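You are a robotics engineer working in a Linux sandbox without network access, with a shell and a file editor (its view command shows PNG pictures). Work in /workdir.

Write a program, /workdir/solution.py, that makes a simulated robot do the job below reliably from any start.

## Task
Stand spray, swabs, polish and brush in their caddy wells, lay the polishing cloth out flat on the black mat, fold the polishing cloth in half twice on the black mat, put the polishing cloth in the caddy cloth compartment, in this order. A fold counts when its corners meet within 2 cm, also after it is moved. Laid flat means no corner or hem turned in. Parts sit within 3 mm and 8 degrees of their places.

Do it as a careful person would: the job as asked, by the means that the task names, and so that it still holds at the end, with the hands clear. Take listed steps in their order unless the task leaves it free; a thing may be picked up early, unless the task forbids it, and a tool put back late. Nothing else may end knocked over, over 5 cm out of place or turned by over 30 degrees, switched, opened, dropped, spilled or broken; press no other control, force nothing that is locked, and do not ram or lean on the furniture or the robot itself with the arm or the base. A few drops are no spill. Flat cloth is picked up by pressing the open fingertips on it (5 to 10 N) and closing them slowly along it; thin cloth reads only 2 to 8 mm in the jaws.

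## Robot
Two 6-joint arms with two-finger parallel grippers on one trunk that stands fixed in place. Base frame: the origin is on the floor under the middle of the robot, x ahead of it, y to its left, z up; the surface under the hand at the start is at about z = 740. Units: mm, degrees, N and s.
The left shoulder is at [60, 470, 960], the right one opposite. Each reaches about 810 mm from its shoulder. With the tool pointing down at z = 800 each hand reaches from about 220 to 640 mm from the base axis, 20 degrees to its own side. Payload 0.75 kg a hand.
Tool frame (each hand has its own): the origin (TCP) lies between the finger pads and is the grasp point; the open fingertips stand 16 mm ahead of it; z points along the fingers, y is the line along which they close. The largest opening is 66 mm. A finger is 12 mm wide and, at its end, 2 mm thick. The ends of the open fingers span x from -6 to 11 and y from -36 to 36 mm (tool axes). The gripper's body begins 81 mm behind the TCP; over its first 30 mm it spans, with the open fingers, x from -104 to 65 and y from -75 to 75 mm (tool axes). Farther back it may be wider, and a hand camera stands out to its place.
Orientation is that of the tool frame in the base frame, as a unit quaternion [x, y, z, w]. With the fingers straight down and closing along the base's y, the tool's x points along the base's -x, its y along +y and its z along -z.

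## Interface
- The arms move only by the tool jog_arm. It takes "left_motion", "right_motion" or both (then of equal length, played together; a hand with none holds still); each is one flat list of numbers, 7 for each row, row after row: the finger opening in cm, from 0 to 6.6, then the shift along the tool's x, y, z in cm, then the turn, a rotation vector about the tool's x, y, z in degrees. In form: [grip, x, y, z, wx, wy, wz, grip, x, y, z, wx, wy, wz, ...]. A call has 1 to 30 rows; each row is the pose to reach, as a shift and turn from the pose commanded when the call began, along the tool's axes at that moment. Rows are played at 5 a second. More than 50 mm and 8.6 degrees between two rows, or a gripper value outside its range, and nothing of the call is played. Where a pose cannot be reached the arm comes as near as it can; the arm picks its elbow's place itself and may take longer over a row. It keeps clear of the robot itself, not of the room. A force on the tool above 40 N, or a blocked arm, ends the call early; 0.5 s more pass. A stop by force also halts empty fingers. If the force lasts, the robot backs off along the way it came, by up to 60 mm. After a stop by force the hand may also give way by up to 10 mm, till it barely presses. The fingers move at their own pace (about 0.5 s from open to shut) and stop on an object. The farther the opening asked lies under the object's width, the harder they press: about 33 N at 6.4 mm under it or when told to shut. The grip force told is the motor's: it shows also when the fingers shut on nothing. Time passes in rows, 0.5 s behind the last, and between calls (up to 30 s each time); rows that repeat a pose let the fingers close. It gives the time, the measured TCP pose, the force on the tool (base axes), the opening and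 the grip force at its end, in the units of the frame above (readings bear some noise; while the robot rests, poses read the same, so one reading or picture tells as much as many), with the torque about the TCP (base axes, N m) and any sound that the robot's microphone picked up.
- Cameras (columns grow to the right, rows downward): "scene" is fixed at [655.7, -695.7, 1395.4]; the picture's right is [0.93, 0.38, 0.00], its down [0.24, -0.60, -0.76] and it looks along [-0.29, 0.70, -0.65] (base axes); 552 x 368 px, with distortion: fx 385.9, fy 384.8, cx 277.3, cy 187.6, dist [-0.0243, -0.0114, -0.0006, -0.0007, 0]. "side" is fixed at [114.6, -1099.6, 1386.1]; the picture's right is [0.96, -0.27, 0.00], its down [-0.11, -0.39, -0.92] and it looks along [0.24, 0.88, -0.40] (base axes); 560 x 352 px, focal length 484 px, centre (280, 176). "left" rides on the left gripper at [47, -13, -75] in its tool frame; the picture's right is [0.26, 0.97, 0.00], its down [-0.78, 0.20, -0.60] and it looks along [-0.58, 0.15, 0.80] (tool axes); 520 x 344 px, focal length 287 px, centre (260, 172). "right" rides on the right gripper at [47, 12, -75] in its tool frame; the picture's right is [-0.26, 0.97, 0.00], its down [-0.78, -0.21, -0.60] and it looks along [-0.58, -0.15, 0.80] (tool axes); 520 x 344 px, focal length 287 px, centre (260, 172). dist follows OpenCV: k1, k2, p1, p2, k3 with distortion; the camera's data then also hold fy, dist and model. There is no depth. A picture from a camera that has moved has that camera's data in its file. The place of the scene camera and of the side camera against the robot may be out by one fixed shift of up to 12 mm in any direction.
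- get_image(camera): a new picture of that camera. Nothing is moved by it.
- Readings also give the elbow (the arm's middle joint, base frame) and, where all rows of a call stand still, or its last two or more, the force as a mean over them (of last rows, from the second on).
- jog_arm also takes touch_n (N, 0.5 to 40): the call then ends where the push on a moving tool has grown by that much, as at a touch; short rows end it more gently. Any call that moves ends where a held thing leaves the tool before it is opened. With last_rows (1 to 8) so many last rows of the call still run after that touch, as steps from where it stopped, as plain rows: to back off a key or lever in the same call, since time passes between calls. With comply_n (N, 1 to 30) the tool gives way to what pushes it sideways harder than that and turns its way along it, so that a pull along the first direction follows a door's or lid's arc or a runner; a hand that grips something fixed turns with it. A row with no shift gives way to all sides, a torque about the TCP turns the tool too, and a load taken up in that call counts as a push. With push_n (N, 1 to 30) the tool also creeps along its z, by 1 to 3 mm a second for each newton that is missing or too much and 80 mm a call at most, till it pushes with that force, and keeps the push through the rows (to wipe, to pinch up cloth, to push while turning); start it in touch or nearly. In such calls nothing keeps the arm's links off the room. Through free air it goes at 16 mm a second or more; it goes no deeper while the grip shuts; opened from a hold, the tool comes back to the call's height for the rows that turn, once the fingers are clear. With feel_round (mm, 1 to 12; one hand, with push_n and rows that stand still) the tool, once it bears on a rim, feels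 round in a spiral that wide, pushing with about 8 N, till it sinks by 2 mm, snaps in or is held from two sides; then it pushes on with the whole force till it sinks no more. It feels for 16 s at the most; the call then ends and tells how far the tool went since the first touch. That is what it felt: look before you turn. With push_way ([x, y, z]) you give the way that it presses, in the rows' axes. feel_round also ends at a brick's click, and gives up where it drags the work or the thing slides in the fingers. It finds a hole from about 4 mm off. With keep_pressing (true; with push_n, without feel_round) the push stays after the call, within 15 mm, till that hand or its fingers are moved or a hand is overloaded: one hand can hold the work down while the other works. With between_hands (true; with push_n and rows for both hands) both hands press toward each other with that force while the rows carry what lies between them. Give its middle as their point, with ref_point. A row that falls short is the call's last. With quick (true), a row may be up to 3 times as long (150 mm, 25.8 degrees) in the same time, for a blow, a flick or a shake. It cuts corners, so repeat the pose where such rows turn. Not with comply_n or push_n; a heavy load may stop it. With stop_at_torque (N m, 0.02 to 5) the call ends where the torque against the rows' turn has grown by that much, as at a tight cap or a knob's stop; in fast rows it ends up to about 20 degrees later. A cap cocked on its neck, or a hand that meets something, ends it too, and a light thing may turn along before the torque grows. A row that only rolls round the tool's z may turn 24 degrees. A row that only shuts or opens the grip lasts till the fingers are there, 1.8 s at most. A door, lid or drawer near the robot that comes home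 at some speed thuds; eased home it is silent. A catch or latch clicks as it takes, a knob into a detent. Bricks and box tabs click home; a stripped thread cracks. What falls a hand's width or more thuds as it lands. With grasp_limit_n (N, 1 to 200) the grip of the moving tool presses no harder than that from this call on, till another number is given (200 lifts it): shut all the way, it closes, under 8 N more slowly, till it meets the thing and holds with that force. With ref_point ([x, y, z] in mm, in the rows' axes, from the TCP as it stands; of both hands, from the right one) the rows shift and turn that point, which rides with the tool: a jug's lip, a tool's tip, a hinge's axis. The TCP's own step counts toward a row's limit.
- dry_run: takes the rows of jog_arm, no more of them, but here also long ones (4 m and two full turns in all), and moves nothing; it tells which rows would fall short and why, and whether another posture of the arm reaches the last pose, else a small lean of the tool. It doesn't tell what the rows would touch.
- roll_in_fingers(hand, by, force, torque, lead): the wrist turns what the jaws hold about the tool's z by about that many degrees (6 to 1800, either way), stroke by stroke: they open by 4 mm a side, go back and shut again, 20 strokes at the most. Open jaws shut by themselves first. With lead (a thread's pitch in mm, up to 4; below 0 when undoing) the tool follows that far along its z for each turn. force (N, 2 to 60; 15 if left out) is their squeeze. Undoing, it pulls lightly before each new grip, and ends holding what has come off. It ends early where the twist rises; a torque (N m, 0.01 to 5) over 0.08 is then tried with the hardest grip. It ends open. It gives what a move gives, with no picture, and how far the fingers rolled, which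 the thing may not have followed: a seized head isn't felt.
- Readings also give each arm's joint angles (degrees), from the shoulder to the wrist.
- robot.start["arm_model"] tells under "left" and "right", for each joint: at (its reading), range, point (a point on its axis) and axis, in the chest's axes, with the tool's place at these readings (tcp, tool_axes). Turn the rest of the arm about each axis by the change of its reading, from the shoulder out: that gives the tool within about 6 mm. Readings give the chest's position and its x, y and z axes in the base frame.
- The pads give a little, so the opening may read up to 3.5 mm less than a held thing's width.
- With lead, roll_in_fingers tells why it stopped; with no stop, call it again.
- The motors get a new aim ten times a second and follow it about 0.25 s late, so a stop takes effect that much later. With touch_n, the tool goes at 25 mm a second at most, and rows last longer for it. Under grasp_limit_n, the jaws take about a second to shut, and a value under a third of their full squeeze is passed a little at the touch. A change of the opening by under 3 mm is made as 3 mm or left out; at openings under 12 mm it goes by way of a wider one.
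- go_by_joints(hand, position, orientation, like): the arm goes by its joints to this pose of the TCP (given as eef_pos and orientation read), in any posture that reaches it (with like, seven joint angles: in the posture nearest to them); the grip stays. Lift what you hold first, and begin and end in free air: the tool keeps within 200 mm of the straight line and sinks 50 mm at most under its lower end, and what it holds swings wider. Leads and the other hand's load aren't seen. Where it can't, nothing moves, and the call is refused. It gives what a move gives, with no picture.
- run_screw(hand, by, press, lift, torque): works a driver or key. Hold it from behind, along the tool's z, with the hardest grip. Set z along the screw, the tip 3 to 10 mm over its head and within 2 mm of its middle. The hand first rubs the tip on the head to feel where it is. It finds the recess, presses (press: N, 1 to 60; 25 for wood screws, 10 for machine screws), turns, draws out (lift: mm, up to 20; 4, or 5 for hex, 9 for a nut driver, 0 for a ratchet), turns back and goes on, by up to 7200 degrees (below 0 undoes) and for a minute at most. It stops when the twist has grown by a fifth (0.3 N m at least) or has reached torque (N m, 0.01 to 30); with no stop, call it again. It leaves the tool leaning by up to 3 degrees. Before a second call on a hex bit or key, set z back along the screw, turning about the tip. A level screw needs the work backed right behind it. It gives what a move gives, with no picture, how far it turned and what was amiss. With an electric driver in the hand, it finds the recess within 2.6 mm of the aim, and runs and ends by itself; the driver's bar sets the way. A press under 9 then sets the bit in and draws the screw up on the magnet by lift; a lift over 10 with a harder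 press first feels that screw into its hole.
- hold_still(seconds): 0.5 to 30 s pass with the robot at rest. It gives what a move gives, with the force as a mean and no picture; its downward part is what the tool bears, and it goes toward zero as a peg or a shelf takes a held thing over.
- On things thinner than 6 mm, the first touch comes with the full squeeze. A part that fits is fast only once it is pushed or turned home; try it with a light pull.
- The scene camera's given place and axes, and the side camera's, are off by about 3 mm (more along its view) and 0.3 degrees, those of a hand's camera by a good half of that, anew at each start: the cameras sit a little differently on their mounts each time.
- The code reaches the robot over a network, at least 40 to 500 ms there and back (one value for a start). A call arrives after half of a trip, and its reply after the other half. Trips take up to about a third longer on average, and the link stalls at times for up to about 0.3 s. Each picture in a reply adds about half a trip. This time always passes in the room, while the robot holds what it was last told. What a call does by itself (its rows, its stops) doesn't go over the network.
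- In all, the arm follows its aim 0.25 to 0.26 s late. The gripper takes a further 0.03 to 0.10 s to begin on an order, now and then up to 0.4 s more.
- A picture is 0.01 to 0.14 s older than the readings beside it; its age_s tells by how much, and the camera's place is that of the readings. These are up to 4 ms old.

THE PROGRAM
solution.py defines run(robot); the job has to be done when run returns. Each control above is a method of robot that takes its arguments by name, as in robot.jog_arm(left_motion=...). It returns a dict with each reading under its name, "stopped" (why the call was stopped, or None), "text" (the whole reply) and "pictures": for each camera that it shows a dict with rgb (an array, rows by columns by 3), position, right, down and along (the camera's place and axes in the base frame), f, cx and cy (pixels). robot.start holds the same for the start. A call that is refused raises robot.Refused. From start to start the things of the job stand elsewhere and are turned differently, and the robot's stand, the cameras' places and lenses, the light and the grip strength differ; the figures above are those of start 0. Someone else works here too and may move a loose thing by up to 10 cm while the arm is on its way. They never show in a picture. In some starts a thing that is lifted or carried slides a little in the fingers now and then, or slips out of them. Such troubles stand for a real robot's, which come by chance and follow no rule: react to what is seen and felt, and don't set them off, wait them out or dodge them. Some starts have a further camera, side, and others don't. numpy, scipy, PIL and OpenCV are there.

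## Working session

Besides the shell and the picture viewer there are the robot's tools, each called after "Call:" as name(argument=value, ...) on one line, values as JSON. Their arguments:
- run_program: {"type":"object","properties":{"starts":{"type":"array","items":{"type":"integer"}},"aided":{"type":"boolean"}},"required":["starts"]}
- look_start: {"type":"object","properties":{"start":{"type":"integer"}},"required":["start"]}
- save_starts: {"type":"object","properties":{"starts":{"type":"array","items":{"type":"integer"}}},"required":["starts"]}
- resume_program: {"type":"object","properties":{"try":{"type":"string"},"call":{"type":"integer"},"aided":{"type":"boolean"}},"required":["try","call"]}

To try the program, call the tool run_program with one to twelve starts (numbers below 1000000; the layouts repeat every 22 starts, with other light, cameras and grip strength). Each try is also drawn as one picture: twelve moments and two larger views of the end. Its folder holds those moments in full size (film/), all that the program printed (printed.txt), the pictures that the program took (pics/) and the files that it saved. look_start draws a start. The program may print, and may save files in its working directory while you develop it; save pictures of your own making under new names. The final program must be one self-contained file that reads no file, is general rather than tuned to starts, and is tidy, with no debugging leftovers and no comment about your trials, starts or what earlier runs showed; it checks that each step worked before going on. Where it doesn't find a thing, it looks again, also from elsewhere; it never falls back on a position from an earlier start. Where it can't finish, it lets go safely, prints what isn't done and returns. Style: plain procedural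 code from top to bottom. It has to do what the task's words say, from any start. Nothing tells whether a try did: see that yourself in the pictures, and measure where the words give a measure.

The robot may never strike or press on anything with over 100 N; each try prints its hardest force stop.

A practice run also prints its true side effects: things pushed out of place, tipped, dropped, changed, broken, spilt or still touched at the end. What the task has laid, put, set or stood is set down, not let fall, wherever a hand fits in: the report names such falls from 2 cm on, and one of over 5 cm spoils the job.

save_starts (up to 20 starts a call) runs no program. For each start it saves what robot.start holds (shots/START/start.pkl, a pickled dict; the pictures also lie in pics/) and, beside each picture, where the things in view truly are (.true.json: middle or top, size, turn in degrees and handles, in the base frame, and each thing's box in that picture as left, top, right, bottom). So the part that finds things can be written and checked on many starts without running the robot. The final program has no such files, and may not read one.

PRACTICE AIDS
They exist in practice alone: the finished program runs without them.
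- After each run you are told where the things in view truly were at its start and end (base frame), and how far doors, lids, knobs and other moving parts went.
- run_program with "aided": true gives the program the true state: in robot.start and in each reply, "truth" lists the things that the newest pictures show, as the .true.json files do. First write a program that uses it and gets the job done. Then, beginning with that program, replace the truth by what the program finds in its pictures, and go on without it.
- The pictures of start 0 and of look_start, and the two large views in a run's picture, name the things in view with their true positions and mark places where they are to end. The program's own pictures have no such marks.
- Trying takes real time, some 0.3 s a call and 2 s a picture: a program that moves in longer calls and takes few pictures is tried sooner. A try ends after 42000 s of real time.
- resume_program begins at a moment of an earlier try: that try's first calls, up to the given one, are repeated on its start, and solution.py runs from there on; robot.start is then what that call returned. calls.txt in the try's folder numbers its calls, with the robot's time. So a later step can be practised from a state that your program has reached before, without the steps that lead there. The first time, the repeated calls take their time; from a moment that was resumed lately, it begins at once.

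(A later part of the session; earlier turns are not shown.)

```bash
cd /workdir && wc -l src/*.py dev/*.py && cat src/a_core.py
```

```text
   584 src/a_core.py
   353 src/b_bottles.py
   115 src/c_hands.py
    87 src/c_see.py
   574 dev/bak_a1.py
   356 dev/bak_b1.py
    30 dev/cal1.py
    44 dev/cal2.py
   123 dev/cx.py
    16 dev/e1.py
    14 dev/e2.py
    26 dev/e3.py
    21 dev/e4.py
    17 dev/e5.py
     8 dev/e6.py
    80 dev/e7.py
    13 dev/e8.py
    13 dev/e9.py
    12 dev/e9t.py
    72 dev/exp_base.py
     4 dev/keys.py
    28 dev/kin.py
    19 dev/lastpics.py
    28 dev/mock.py
    12 dev/mont.py
    34 dev/replay.py
    16 dev/sum8.py
    19 dev/t_bot.py
    19 dev/t_col.py
    26 dev/t_col2.py
    23 dev/t_held.py
    10 dev/t_jump.py
    16 dev/t_mock7.py
    19 dev/t_mock8.py
    19 dev/t_pinch.py
    15 dev/t_prof.py
    11 dev/t_reach.py
    13 dev/t_search.py
    12 dev/t_wb.py
    44 dev/tail.py
     3 dev/v.py
    88 dev/vis0.py
  3036 total
"""Stands four bottles in their caddy wells, then spreads, folds and stows the polishing cloth.

Lengths are in mm and angles in radians unless a name says otherwise. Poses are true poses in the
base frame: the arms' joint offsets are estimated from the edges of the mat and the caddy.
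"""
from types import SimpleNamespace

import cv2
import numpy as np
from scipy.ndimage import gaussian_filter1d, map_coordinates, maximum_filter1d
from scipy.spatial.transform import Rotation

HANDS = ("left", "right")
UP = np.array([0.0, 0.0, 1.0])
TABLE = 740.0
OPEN = 66.0
TIP = 16.0
SHOULDER = {"left": np.array([60.0, 470.0, 960.0]), "right": np.array([60.0, -470.0, 960.0])}
UPPER_ARM = np.array([59.55, 0.0, 300.0])
FOREARM = 300.0
WRIST_TO_TCP = 200.0
REACH = 588.0
HAND_CAMERA = {"left": (np.array([47.0, -13.0, -75.0]), np.array([-0.577, 0.154, 0.802])),
               "right": (np.array([47.0, 13.0, -75.0]), np.array([-0.577, -0.154, 0.802]))}

MAT_HALF = np.array([235.0, 198.0])
CADDY_HALF = np.array([102.0, 142.0])
CADDY_TOP = TABLE + 26.0
CADDY_FLOOR = TABLE + 4.0
COMPARTMENT = np.array([0.0, -40.0])
# x, y and radius of each well in the caddy's frame
WELLS = {"spray": (73.5, 99.4, 16.35), "swabs": (23.5, 99.4, 13.45),
         "polish": (-24.3, 99.4, 12.5), "brush": (-69.15, 99.4, 9.5)}

# Layout of the estimated state: per hand six joint offsets and the camera's turn and shift,
# the scene camera's turn and shift, and x, y and yaw of the mat and of the caddy.
SLOT = {"left": slice(0, 12), "right": slice(12, 24), "scene": slice(24, 30),
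        "mat": slice(30, 33), "caddy": slice(33, 36)}
HAND_SIGMA = np.r_[[0.017] * 3, [0.045] * 3, [0.003] * 3, [1.5] * 3]
STATE_SIGMA = np.r_[HAND_SIGMA, HAND_SIGMA, [0.006] * 3, [7.0] * 3, [15.0, 15.0, 0.04] * 2]
JOINT_PLAY = 0.002

S = SimpleNamespace()


class Unfinished(Exception):
    """A step could not be done."""


# ---------------------------------------------------------------- geometry

def rot(vector):
    return Rotation.from_rotvec(vector).as_matrix()


def rotvec(matrix):
    return Rotation.from_matrix(matrix).as_rotvec()


def rz(a):
    return np.array([[np.cos(a), -np.sin(a), 0], [np.sin(a), np.cos(a), 0], [0, 0, 1]])


def ry(a):
    return np.array([[np.cos(a), 0, np.sin(a)], [0, 1, 0], [-np.sin(a), 0, np.cos(a)]])


def norm(v):
    return np.linalg.norm(v, axis=-1)


def unit(v):
    return v / (norm(v)[..., None] + 1e-9)


def heading(v):
    return np.arctan2(v[1], v[0])


def direction(a):
    return np.array([np.cos(a), np.sin(a)])


def wrap(a):
    return (a + np.pi) % (2 * np.pi) - np.pi


def ramp(value, low, high):
    return np.clip((value - low) / (high - low), 0, 1)


def at(xy, z):
    xy = np.asarray(xy, float)[..., :2]
    return np.concatenate([xy, np.broadcast_to(z, xy.shape[:-1])[..., None]], -1)


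def from_frame(frame, xy):
    return np.asarray(xy, float) @ rz(frame[2])[:2, :2].T + frame[:2]


def to_frame(frame, xy):
    return (np.asarray(xy, float)[..., :2] - frame[:2]) @ rz(frame[2])[:2, :2]


def frame(body):
    return S.x[SLOT[body]]


def tool_axes(yaw, lean=0.0):
    """Fingers down, leaning towards the heading yaw and closing level, across that heading."""
    return rz(yaw) @ ry(np.pi - lean)


def leaning(hand, point, yaw, lean):
    """Fingers closing across the heading yaw, then leaning away from the shoulder."""
    outward = heading(point - SHOULDER[hand])
    return rot(lean * np.array([np.sin(outward), -np.cos(outward), 0])) @ tool_axes(yaw)


def forward(hand, q):
    upper = rz(q[0]) @ ry(q[1])
    lower = upper @ ry(q[2])
    axes = lower @ rz(q[3]) @ ry(q[4]) @ rz(q[5])
    return SHOULDER[hand] + upper @ UPPER_ARM + FOREARM * lower[:, 2] + WRIST_TO_TCP * axes[:, 2], axes


def inverse(hand, p, axes):
    wrist = p - WRIST_TO_TCP * axes[:, 2] - SHOULDER[hand]
    a, b, d = norm(UPPER_ARM), FOREARM, norm(wrist)
    slope = np.arctan2(norm(wrist[:2]), wrist[2])
    upper = slope - np.arccos(np.clip((a * a + d * d - b * b) / (2 * a * d), -1, 1))
    lower = slope + np.arccos(np.clip((b * b + d * d - a * a) / (2 * b * d), -1, 1))
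    shoulder = upper - np.arctan2(UPPER_ARM[0], UPPER_ARM[2])
    rest = (rz(heading(wrist)) @ ry(lower)).T @ axes
    roll = wrap(2 * heading(rest[:, 2])) / 2
    rest = rz(-roll) @ rest
    return np.array([heading(wrist), shoulder, lower - shoulder, roll,
                     np.arctan2(rest[0, 2], rest[2, 2]), np.arctan2(rest[1, 0], rest[1, 1])])


def reachable(hand, p, axes):
    """The pose lies well inside the arm's range and away from the stretched wrist."""
    if not 190 < norm(p - WRIST_TO_TCP * axes[:, 2] - SHOULDER[hand]) < REACH:
        return False
    q = np.degrees(inverse(hand, p, axes))
    return q[1] < 66 and 10 < q[4] < 118 and abs(q[3]) < 70 and abs(q[5]) < 160


def offset_pose(hand, q, offsets, p, axes):
    """Carries a pose that rides on the hand along with a change of the joint angles q."""
    (p0, axes0), (p1, axes1) = forward(hand, q), forward(hand, q + offsets)
    turn = axes1 @ axes0.T
    return p1 + turn @ (p - p0), turn @ axes


# ---------------------------------------------------------------- moving the arms

def joints(hand):
    q = np.radians(S.reading[hand + "_joint angles"])[[0, 1, 3, 4, 5, 6]]
    return q * [-1, 1, 1, -1, 1, -1] if hand == "left" else q


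def pose(hand):
    """Where the tool truly is."""
    axes = Rotation.from_quat(S.reading[hand + "_orientation"]).as_matrix()
    return offset_pose(hand, joints(hand), S.x[SLOT[hand]][:6], np.array(S.reading[hand + "_eef_pos"]), axes)


def as_read(hand, p, axes):
    return offset_pose(hand, inverse(hand, p, axes), -S.x[SLOT[hand]][:6], p, axes)


def aim(hand):
    """The true pose that the present command stands for."""
    p, axes = S.command[hand]
    return offset_pose(hand, inverse(hand, p, axes), S.x[SLOT[hand]][:6], p, axes)


def rebase(hand, gain=1.0, turn_gain=0.0):
    """Takes a share of the tool's lag behind its command into the following moves."""
    p, axes = S.command[hand]
    read_axes = Rotation.from_quat(S.reading[hand + "_orientation"]).as_matrix()
    S.command[hand] = (p + gain * (np.array(S.reading[hand + "_eef_pos"]) - p),
                       rot(turn_gain * rotvec(read_axes @ axes.T)) @ axes)


def grip_width(hand):
    return S.reading[hand + "_grip_width"]


def play(rows, **options):
    """Plays rows of (position, axes, opening) for each hand; returns why it stopped, or None."""
    for first in range(0, max(map(len, rows.values())), 30):
        motions, last = {}, {}
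        for hand, poses in rows.items():
            p0, axes0 = S.command[hand]
            motion = []
            for p, axes, opening in poses[first:first + 30]:
                p, axes = as_read(hand, p, axes)
                motion += [opening / 10, *(axes0.T @ (p - p0) / 10), *np.degrees(rotvec(axes0.T @ axes))]
                last[hand] = (p, axes), opening
            motions[hand + "_motion"] = [float(v) for v in motion]
        S.reading = S.robot.jog_arm(**motions, **options)
        for hand in rows:
            S.command[hand], S.opening[hand] = last[hand]
            if S.reading["stopped"]:
                rebase(hand, 1.0, 1.0)
        if S.reading["stopped"]:
            return S.reading["stopped"]
    return None


def move(paths, speed=200.0, openings=None, **options):
    """Moves one or both hands in step along straight lines through lists of (position, axes)."""
    rows = {hand: [] for hand in paths}
    now = {hand: aim(hand) for hand in paths}
    for goals in zip(*paths.values()):
        goals = dict(zip(paths, goals))
        turns = {hand: rotvec(goals[hand][1] @ now[hand][1].T) for hand in paths}
        count = max(max(norm(goals[hand][0] - now[hand][0]) / (speed / 5), norm(turns[hand]) / 0.125)
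                    for hand in paths)
        for hand, (p, axes) in now.items():
            opening = float((openings or {}).get(hand, S.opening[hand]))
            for s in np.linspace(0, 1, int(count) + 2)[1:]:
                rows[hand].append((p + s * (goals[hand][0] - p), rot(s * turns[hand]) @ axes, opening))
        now = goals
    return play(rows, **options)


def go(hand, p, axes=None, speed=200.0, opening=None, **options):
    axes = aim(hand)[1] if axes is None else axes
    openings = None if opening is None else {hand: opening}
    return move({hand: [(np.asarray(p, float), axes)]}, speed, openings, **options)


def settle(goals, tolerance=1.5, tries=4):
    """Works off the joints' friction until each hand is at its (position, axes)."""
    for _ in range(tries):
        if all(norm(pose(hand)[0] - goal[0]) < tolerance for hand, goal in goals.items()):
            break
        for hand in goals:
            rebase(hand, 0.85, 0.5)
        move({hand: [goal] for hand, goal in goals.items()})


def set_grip(hand, opening, rows=3, **options):
    play({hand: [(*aim(hand), opening)] * rows}, **options)


def travel(hand, p, axes, clear, speed=200.0, opening=None):
    """Goes to a pose by way of the height clear."""
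    p0, axes0 = aim(hand)
    path = [(at(p0, clear), axes0)] if p0[2] < clear - 5 else []
    path += [(at(p, clear), axes)] if p[2] < clear - 5 else []
    stopped = move({hand: path + [(p, axes)]}, speed, None if opening is None else {hand: opening})
    if not stopped:
        rebase(hand, 0.4, 0.3)
    return stopped


def park(*hands):
    """Takes the hands back to their own sides, high above the table."""
    paths = {}
    for hand in hands:
        p, axes = aim(hand)
        side = np.sign(SHOULDER[hand][1])
        inward = at(unit(SHOULDER[hand][:2] - p[:2]), 0) * 25 * (norm(SHOULDER[hand][:2] - p[:2]) > 500)
        paths[hand] = [(at(p + inward, max(p[2], TABLE + 160)), axes),
                       (np.array([330.0, side * 340, TABLE + 290]), tool_axes(-side * 0.45))]
    move(paths)


# ---------------------------------------------------------------- cameras

def finger_free(hand, opening, shape):
    """The pixels of a hand camera that its fingers do not cover."""
    a = np.array([263 - 1.45 * opening, 107 - 0.36 * opening])
    b = np.array([263 + 1.40 * opening, 107 + 0.35 * opening])
    shut = OPEN - opening
    fingers = [[a + [8, -8], [0, np.interp(opening, [40, 66], [104, 84])], [0, 344],
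                [56 + 2.9 * shut, 344], a + [9, 30]],
               [b + [0, -9], [520, 208 - 0.27 * shut], [520, 344], [371 - 1.9 * shut, 344], b + [-19, 20]]]
    free = np.ones(shape, np.float32)
    for outline in fingers:
        cv2.fillPoly(free, [np.round(outline).astype(np.int32)], 0)
    return free if hand == "left" else np.ascontiguousarray(free[:, ::-1])


def make_view(name, picture):
    rgb = (picture["rgb"] * S.balance[name]).astype(np.float32)
    mean = rgb.mean(2) + 10
    view = SimpleNamespace(
        name=name, rgb=rgb, light=mean, colourful=(rgb.max(2) - rgb.min(2)) / mean,
        warm=(rgb[..., 0] - rgb[..., 2]) / mean, free=np.ones(mean.shape, np.float32),
        f=np.array([picture["f"], picture.get("fy", picture["f"])]),
        centre=np.array([picture["cx"], picture["cy"]]) - 0.5, dist=picture.get("dist", np.zeros(5)),
        given=(np.array(picture["position"], float), Rotation.from_matrix(
            np.array([picture["right"], picture["down"], picture["along"]]).T).as_matrix()))
    if name in HANDS:
        view.q = joints(name)
        view.free = finger_free(name, grip_width(name), mean.shape)
    view.p, view.axes = camera_pose(view, S.x)
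    return view


def camera_pose(view, x, play_in_joints=0.0):
    own = x[SLOT[view.name]]
    p, axes = view.given
    p, axes = p + axes @ own[-3:], axes @ rot(own[-6:-3])
    return offset_pose(view.name, view.q, own[:6] + play_in_joints, p, axes) if view.name in HANDS else (p, axes)


def project(view, points, camera=None):
    p, axes = camera or (view.p, view.axes)
    local = (points - p) @ axes
    depth = np.maximum(local[..., 2], 1.0)
    x, y = local[..., 0] / depth, local[..., 1] / depth
    k1, k2, p1, p2, k3 = view.dist
    r = np.minimum(x * x + y * y, 1.5)
    radial = 1 + r * (k1 + r * (k2 + r * k3))
    return np.stack([x * radial + 2 * p1 * x * y + p2 * (r + 2 * x * x),
                     y * radial + p1 * (r + 2 * y * y) + 2 * p2 * x * y], -1) * view.f + view.centre


def sample(image, pixels, order=1):
    return map_coordinates(image, [pixels[..., 1], pixels[..., 0]], order=order, mode="constant")


def table_grid(centre, half, step):
    xs, ys = (np.arange(c - h, c + h + step / 2, step) for c, h in zip(centre, half))
    return np.stack(np.meshgrid(xs, ys, indexing="ij"), -1)


def view_pose(hand, target, distance, yaw=None, row=0.0):
    """The steepest reachable pose whose camera sees the target from this distance.

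    row turns the line of sight from the picture's middle towards its top (radians).
    """
    place, along = HAND_CAMERA[hand]
    sight = place + distance * unit(along + row * np.array([0.78, 1.3 * -along[1], 0.6]))
    yaw = heading(target - SHOULDER[hand]) if yaw is None else yaw
    for lean in np.radians(np.arange(-24, 40, 4)):
        axes = leaning(hand, target, yaw, lean)
        if reachable(hand, target - axes @ sight, axes):
            return target - axes @ sight, axes
    return None


# ---------------------------------------------------------------- mat, caddy and self-calibration

def outline(half, step):
    """Points on a rectangle's sides, with their outward normals."""
    points, normals = [], []
    for normal in np.array([[1.0, 0], [-1, 0], [0, 1], [0, -1]]):
        length = half @ np.abs(normal[::-1])
        for s in np.linspace(6 - length, length - 6, int(2 * length / step)):
            points.append(normal * half + s * normal[::-1])
            normals.append(normal)
    return np.array(points), np.array(normals)


def landmarks(view):
    """Edge points of mat, caddy and wells: rows of x, y, normal, z and kind (0 mat, 1 caddy, 2 well)."""
    points, normals = outline(MAT_HALF + 0.3, 10)
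    rows = [np.c_[points, normals, np.full(len(points), TABLE), np.zeros(len(points))]]
    points, normals = outline(CADDY_HALF - 0.4, 7)
    wall_seen = ((to_frame(frame("caddy"), view.p) - points) * normals).sum(1) > 0
    rows.append(np.c_[points, normals, np.where(wall_seen, TABLE, CADDY_TOP), np.ones(len(points))])
    normals = direction(np.arange(24) * np.pi / 12).T
    for name, (x, y, radius) in WELLS.items():
        if name not in S.filled:
            rows.append(np.c_[[x, y] + radius * normals, normals, np.full(24, CADDY_TOP), np.full(24, 2)])
    return np.vstack(rows if S.caddy_known else rows[:1])


def landmark_points(marks, x, shift=0.0):
    xy = marks[:, :2] + shift
    return at(np.where(marks[:, 5:] == 0, from_frame(x[SLOT["mat"]], xy), from_frame(x[SLOT["caddy"]], xy)),
              marks[:, 4])


def landmark_pixels(view, marks, x, camera):
    """The landmarks' pixels and their outward normals in the picture."""
    pixels = project(view, landmark_points(marks, x), camera)
    along = project(view, landmark_points(marks, x, marks[:, [3, 2]] * [-1, 1]), camera) - pixels
    return pixels, unit(along[:, ::-1] * [-1, 1])


def strongest_step(profiles, allowed, offsets, least):
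    """Sub-pixel place of the best rising step in each profile (sampled at half pixels)."""
    rise = np.where(allowed, profiles[:, 8:-4] - profiles[:, 4:-8], 0)
    offsets = offsets[6:-6]
    peak = (rise >= np.roll(rise, 1, 1)) & (rise >= np.roll(rise, -1, 1))
    score = peak * np.minimum(rise, 3 * least + 0.2 * rise) * (1 - 0.5 * (offsets / offsets[-1]) ** 2)
    best = score[:, 1:-1].argmax(1) + 1
    rows = np.arange(len(rise))
    a, b, c = rise[rows, best - 1], rise[rows, best], rise[rows, best + 1]
    found = (score[rows, best] > least) & (a > 0) & (c > 0)
    return found, offsets[best] + 0.5 * np.clip((a - c) / (2 * (a - 2 * b + c) - 1e-6), -0.5, 0.5)


def measure_landmarks(view, marks, x, camera, span):
    """Searches across each edge; returns which could be seen, which were found, and where."""
    pixels, normals = landmark_pixels(view, marks, x, camera)
    offsets = np.arange(-span - 3, span + 3.1, 0.5)
    lines = pixels[:, None] + normals[:, None] * offsets[:, None]
    kind = marks[:, 5:]
    red, light = sample(view.rgb[..., 0], lines), sample(view.light, lines)
    profiles = np.where(kind == 0, red, np.where(kind == 1, red - sample(view.rgb[..., 2], lines), 2 * light))
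    free, grey = sample(view.free, lines) > 0.99, sample(view.colourful, lines) < 0.35
    outside = np.where(kind == 2, grey[:, 12:] & (light[:, 12:] < 190), sample(view.warm, lines)[:, 10:-2] > 0.15)
    found, shift = strongest_step(profiles, free[:, :-12] & free[:, 12:] & grey[:, :-12] & outside, offsets, 15)
    return free.all(1), found, pixels + normals * shift[:, None], normals


def jacobian(function, x, steps):
    base = function(x)
    return base, np.array([(function(x + step) - base) / step.sum() for step in np.diag(steps)]).T


def robust_fit(residual, x, prior, covariance, noise, outlier, rounds=3):
    """Gauss-Newton fit with a Gaussian prior; returns the estimate and its covariance."""
    information = np.linalg.inv(covariance)
    steps = 0.01 * np.sqrt(np.diag(covariance))
    for _ in range(rounds):
        r, slope = jacobian(residual, x, steps)
        weighted = slope.T / (1 + (r / outlier) ** 2) / noise ** 2
        hessian = weighted @ slope + information
        x = x - np.linalg.solve(hessian, weighted @ r + information @ (x - prior))
    return x, np.linalg.inv(hessian)


def coarse_turn(view, marks):
    """The turn of a hand camera that best lays the landmarks on the picture's edges."""
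    pixels, normals = landmark_pixels(view, marks, S.x, None)
    near = (np.abs(pixels - view.centre) < view.centre + 60).all(1) & (marks[:, 5] < 2)
    points, normals = landmark_points(marks, S.x)[near][::2], normals[near][::2]
    pivot = forward(view.name, view.q)[0]
    steps = np.radians(np.arange(-9, 9.1, 1.0))
    turns = np.stack(np.meshgrid(steps, steps, steps), -1).reshape(-1, 3)
    pixels = project(view, (points - pivot) @ rot(turns) + pivot)
    colour = cv2.GaussianBlur(np.clip(view.warm, 0.1, 0.4) / 0.3, (0, 0), 2)
    grey = cv2.GaussianBlur((view.colourful < 0.3).astype(np.float32), (0, 0), 2)
    inner, outer = pixels - 3 * normals, pixels + 3 * normals
    fit = (sample(colour, outer, 0) - sample(colour, inner, 0)) * sample(grey, inner, 0) - 0.1
    score = (fit * sample(view.free, inner, 0) * sample(view.free, outer, 0)).sum(1) - 10 * norm(turns)
    turn = rot(turns[score.argmax()])
    return pivot + turn @ (view.p - pivot), turn @ view.axes


def calibrate(view):
    """Refines the state and the view's pose from the edges in it; notes which share of them fits."""
    marks = landmarks(view)
    size = len(S.x)
    prior = np.r_[S.x, np.zeros(6)]
    covariance = np.diag(np.r_[np.zeros(size), np.full(6, JOINT_PLAY ** 2)])
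    covariance[:size, :size] = S.covariance
    camera, spans = (view.p, view.axes), (7, 4, 2.5)
    if view.name not in S.calibrated:
        camera, spans = coarse_turn(view, marks) if view.name in HANDS else camera, (12, 7, 4, 2.5)
    x = prior
    for span in spans:
        seen, found, pixels, normals = measure_landmarks(view, marks, x, camera, span)

        def residual(v):
            predicted = project(view, landmark_points(marks[found], v), camera_pose(view, v, v[size:]))
            return ((predicted - pixels[found]) * normals[found]).sum(1)

        if span == 12:
            x, _ = robust_fit(residual, x, prior, covariance, 4.0, 100.0, 2)
        x, fitted = robust_fit(residual, x, prior, covariance, span / 3, span / 5)
        camera = camera_pose(view, x, x[size:])
    good = found.copy()
    good[found] = np.abs(residual(x)) < 1.0
    view.hits = [int((good & (marks[:, 5] == kind)).sum()) for kind in range(3)]
    view.expected = [int((seen & (marks[:, 5] == kind)).sum()) for kind in range(3)]
    view.surprise = (x - prior) @ np.linalg.solve(covariance, x - prior)
    view.fits = good.sum() >= max(15, 0.3 * seen.sum()) and view.surprise < 60
    if not view.fits and sum(view.expected) > 20: dbg("cal", view.name, view.hits, view.expected, view.surprise, view.fits)
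    if view.fits:
        S.x, S.covariance = x[:size], fitted[:size, :size]
        view.p, view.axes = camera
        S.calibrated.add(view.name)
        balance_white(view)
    return view


def balance_white(view):
    """Takes the mat's grey as the camera's neutral colour."""
    pixels = project(view, at(from_frame(frame("mat"), table_grid((0, 0), MAT_HALF - 15, 10)), TABLE))
    pixels = pixels[(sample(view.free, pixels) > 0.99) & (sample(view.colourful, pixels) < 0.35)]
    if len(pixels) > 50:
        grey = np.array([np.median(sample(view.rgb[..., k], pixels)) for k in range(3)])
        S.balance[view.name] = S.balance[view.name] * grey.mean() / grey


def snap(name):
    return make_view(name, S.robot.get_image(camera=name)["pictures"][name])


def look(name):
    return calibrate(snap(name))


def search_body(views, body):
    """Finds the mat or the caddy as a grey rectangle in coloured surroundings; returns pose and score."""
    step = 4.0
    grid = table_grid((500, 50), (480, 640), step)
    half, z = (MAT_HALF, TABLE) if body == "mat" else (CADDY_HALF, CADDY_TOP - 10)
    total = sum(sample(view.free * np.clip((view.colourful - 0.3) / 0.1, -1, 1), project(view, at(grid, z)))
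                for view in views)
    colour = np.clip(total, -1, 1).astype(np.float32)
    offsets = table_grid((0, 0), [step * int(norm(half) / step + 8)] * 2, step)
    best = (-np.inf, None)
    for yaw in np.radians(np.arange(-30, 31, 2)):
        beyond = (np.abs(to_frame(np.array([0, 0, yaw]), offsets)) - half).max(-1)
        kernel = 1.0 * ((beyond > 0) & (beyond < 16)) - 1.0 * ((beyond < 0) & (beyond > -16)) - 0.05 * (beyond < 0)
        score = cv2.filter2D(colour, -1, (kernel / np.abs(kernel).sum()).astype(np.float32),
                             borderType=cv2.BORDER_CONSTANT)
        i, j = np.unravel_index(score.argmax(), score.shape)
        if score[i, j] > best[0]:
            best = (score[i, j], np.r_[grid[i, j], yaw])
    return best[1], best[0]


def loosen(body, place, yaw):
    """Widens the uncertainty of a body that may have moved."""
    S.covariance[SLOT[body], SLOT[body]] += np.diag(np.array([place, place, yaw]) ** 2)


def snap_at(hand, target, distance, yaw=None, row=0.0):
    """Takes a hand's camera to where it sees the target, or a place nearer to its shoulder."""
    inward = at(unit(SHOULDER[hand][:2] - target[:2]), 0)
    for shift in (0, 40, -40, 80, -80, 120, 160, 200, 260):
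        goal = view_pose(hand, target + shift * inward, distance, yaw, row)
        if goal:
            travel(hand, *goal, clear=TABLE + 170)
            break
    return snap(hand)


def find_mat():
    """Finds the mat, and calibrates the cameras on its corners."""
    views = [snap("scene")]
    for attempt in range(2):
        S.x[SLOT["mat"]] = search_body(views, "mat")[0]
        if calibrate(views[0]).fits:
            break
        views = [snap("scene")] + [snap_at(hand, at((450, SHOULDER[hand][1] / 5), TABLE), 420) for hand in HANDS]
        park(*HANDS)
    for hand in HANDS:
        side = np.sign(SHOULDER[hand][1])
        for xy, distance, turn in (((-170, 150), 330, 0.0), ((130, 150), 400, 0.5), ((-170, 150), 260, -0.7)):
            target = at(from_frame(frame("mat"), np.multiply(xy, [1, side])), TABLE)
            calibrate(snap_at(hand, target, distance, heading(target - SHOULDER[hand]) + side * turn))
        park(hand)
        if hand not in S.calibrated:
            raise Unfinished("the black mat was not found")


def find_caddy():
    """Finds the caddy beside the mat from three places above it."""
    S.caddy_known = False
    for distance in (380, 440):
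        views = [snap_at("left", at(from_frame(frame("mat"), xy), TABLE), distance, row=row)
                 for xy, row in (((-60, 260), 0.1), ((60, 350), 0.25), ((-40, 430), 0.1))]
        S.x[SLOT["caddy"]], score = search_body(views, "caddy")
        S.covariance[SLOT["caddy"]] = S.covariance[:, SLOT["caddy"]] = 0
        loosen("caddy", 8, 0.04)
        S.caddy_known = True
        dbg("caddy", frame("caddy"), score, truth("disc") and truth("disc")["centre"])
        if sum(calibrate(view).hits[1] for view in views) > 50:
            return
        S.caddy_known = False
    raise Unfinished("the caddy was not found")


def begin(robot):
    S.robot, S.reading = robot, robot.start
    S.x, S.covariance = np.zeros(len(STATE_SIGMA)), np.diag(STATE_SIGMA ** 2)
    S.command = {hand: pose(hand) for hand in HANDS}
    S.opening = {hand: OPEN for hand in HANDS}
    S.balance = {name: np.ones(3) for name in (*HANDS, "scene")}
    S.calibrated, S.filled, S.bottles, S.caddy_known = set(), set(), {}, False
```

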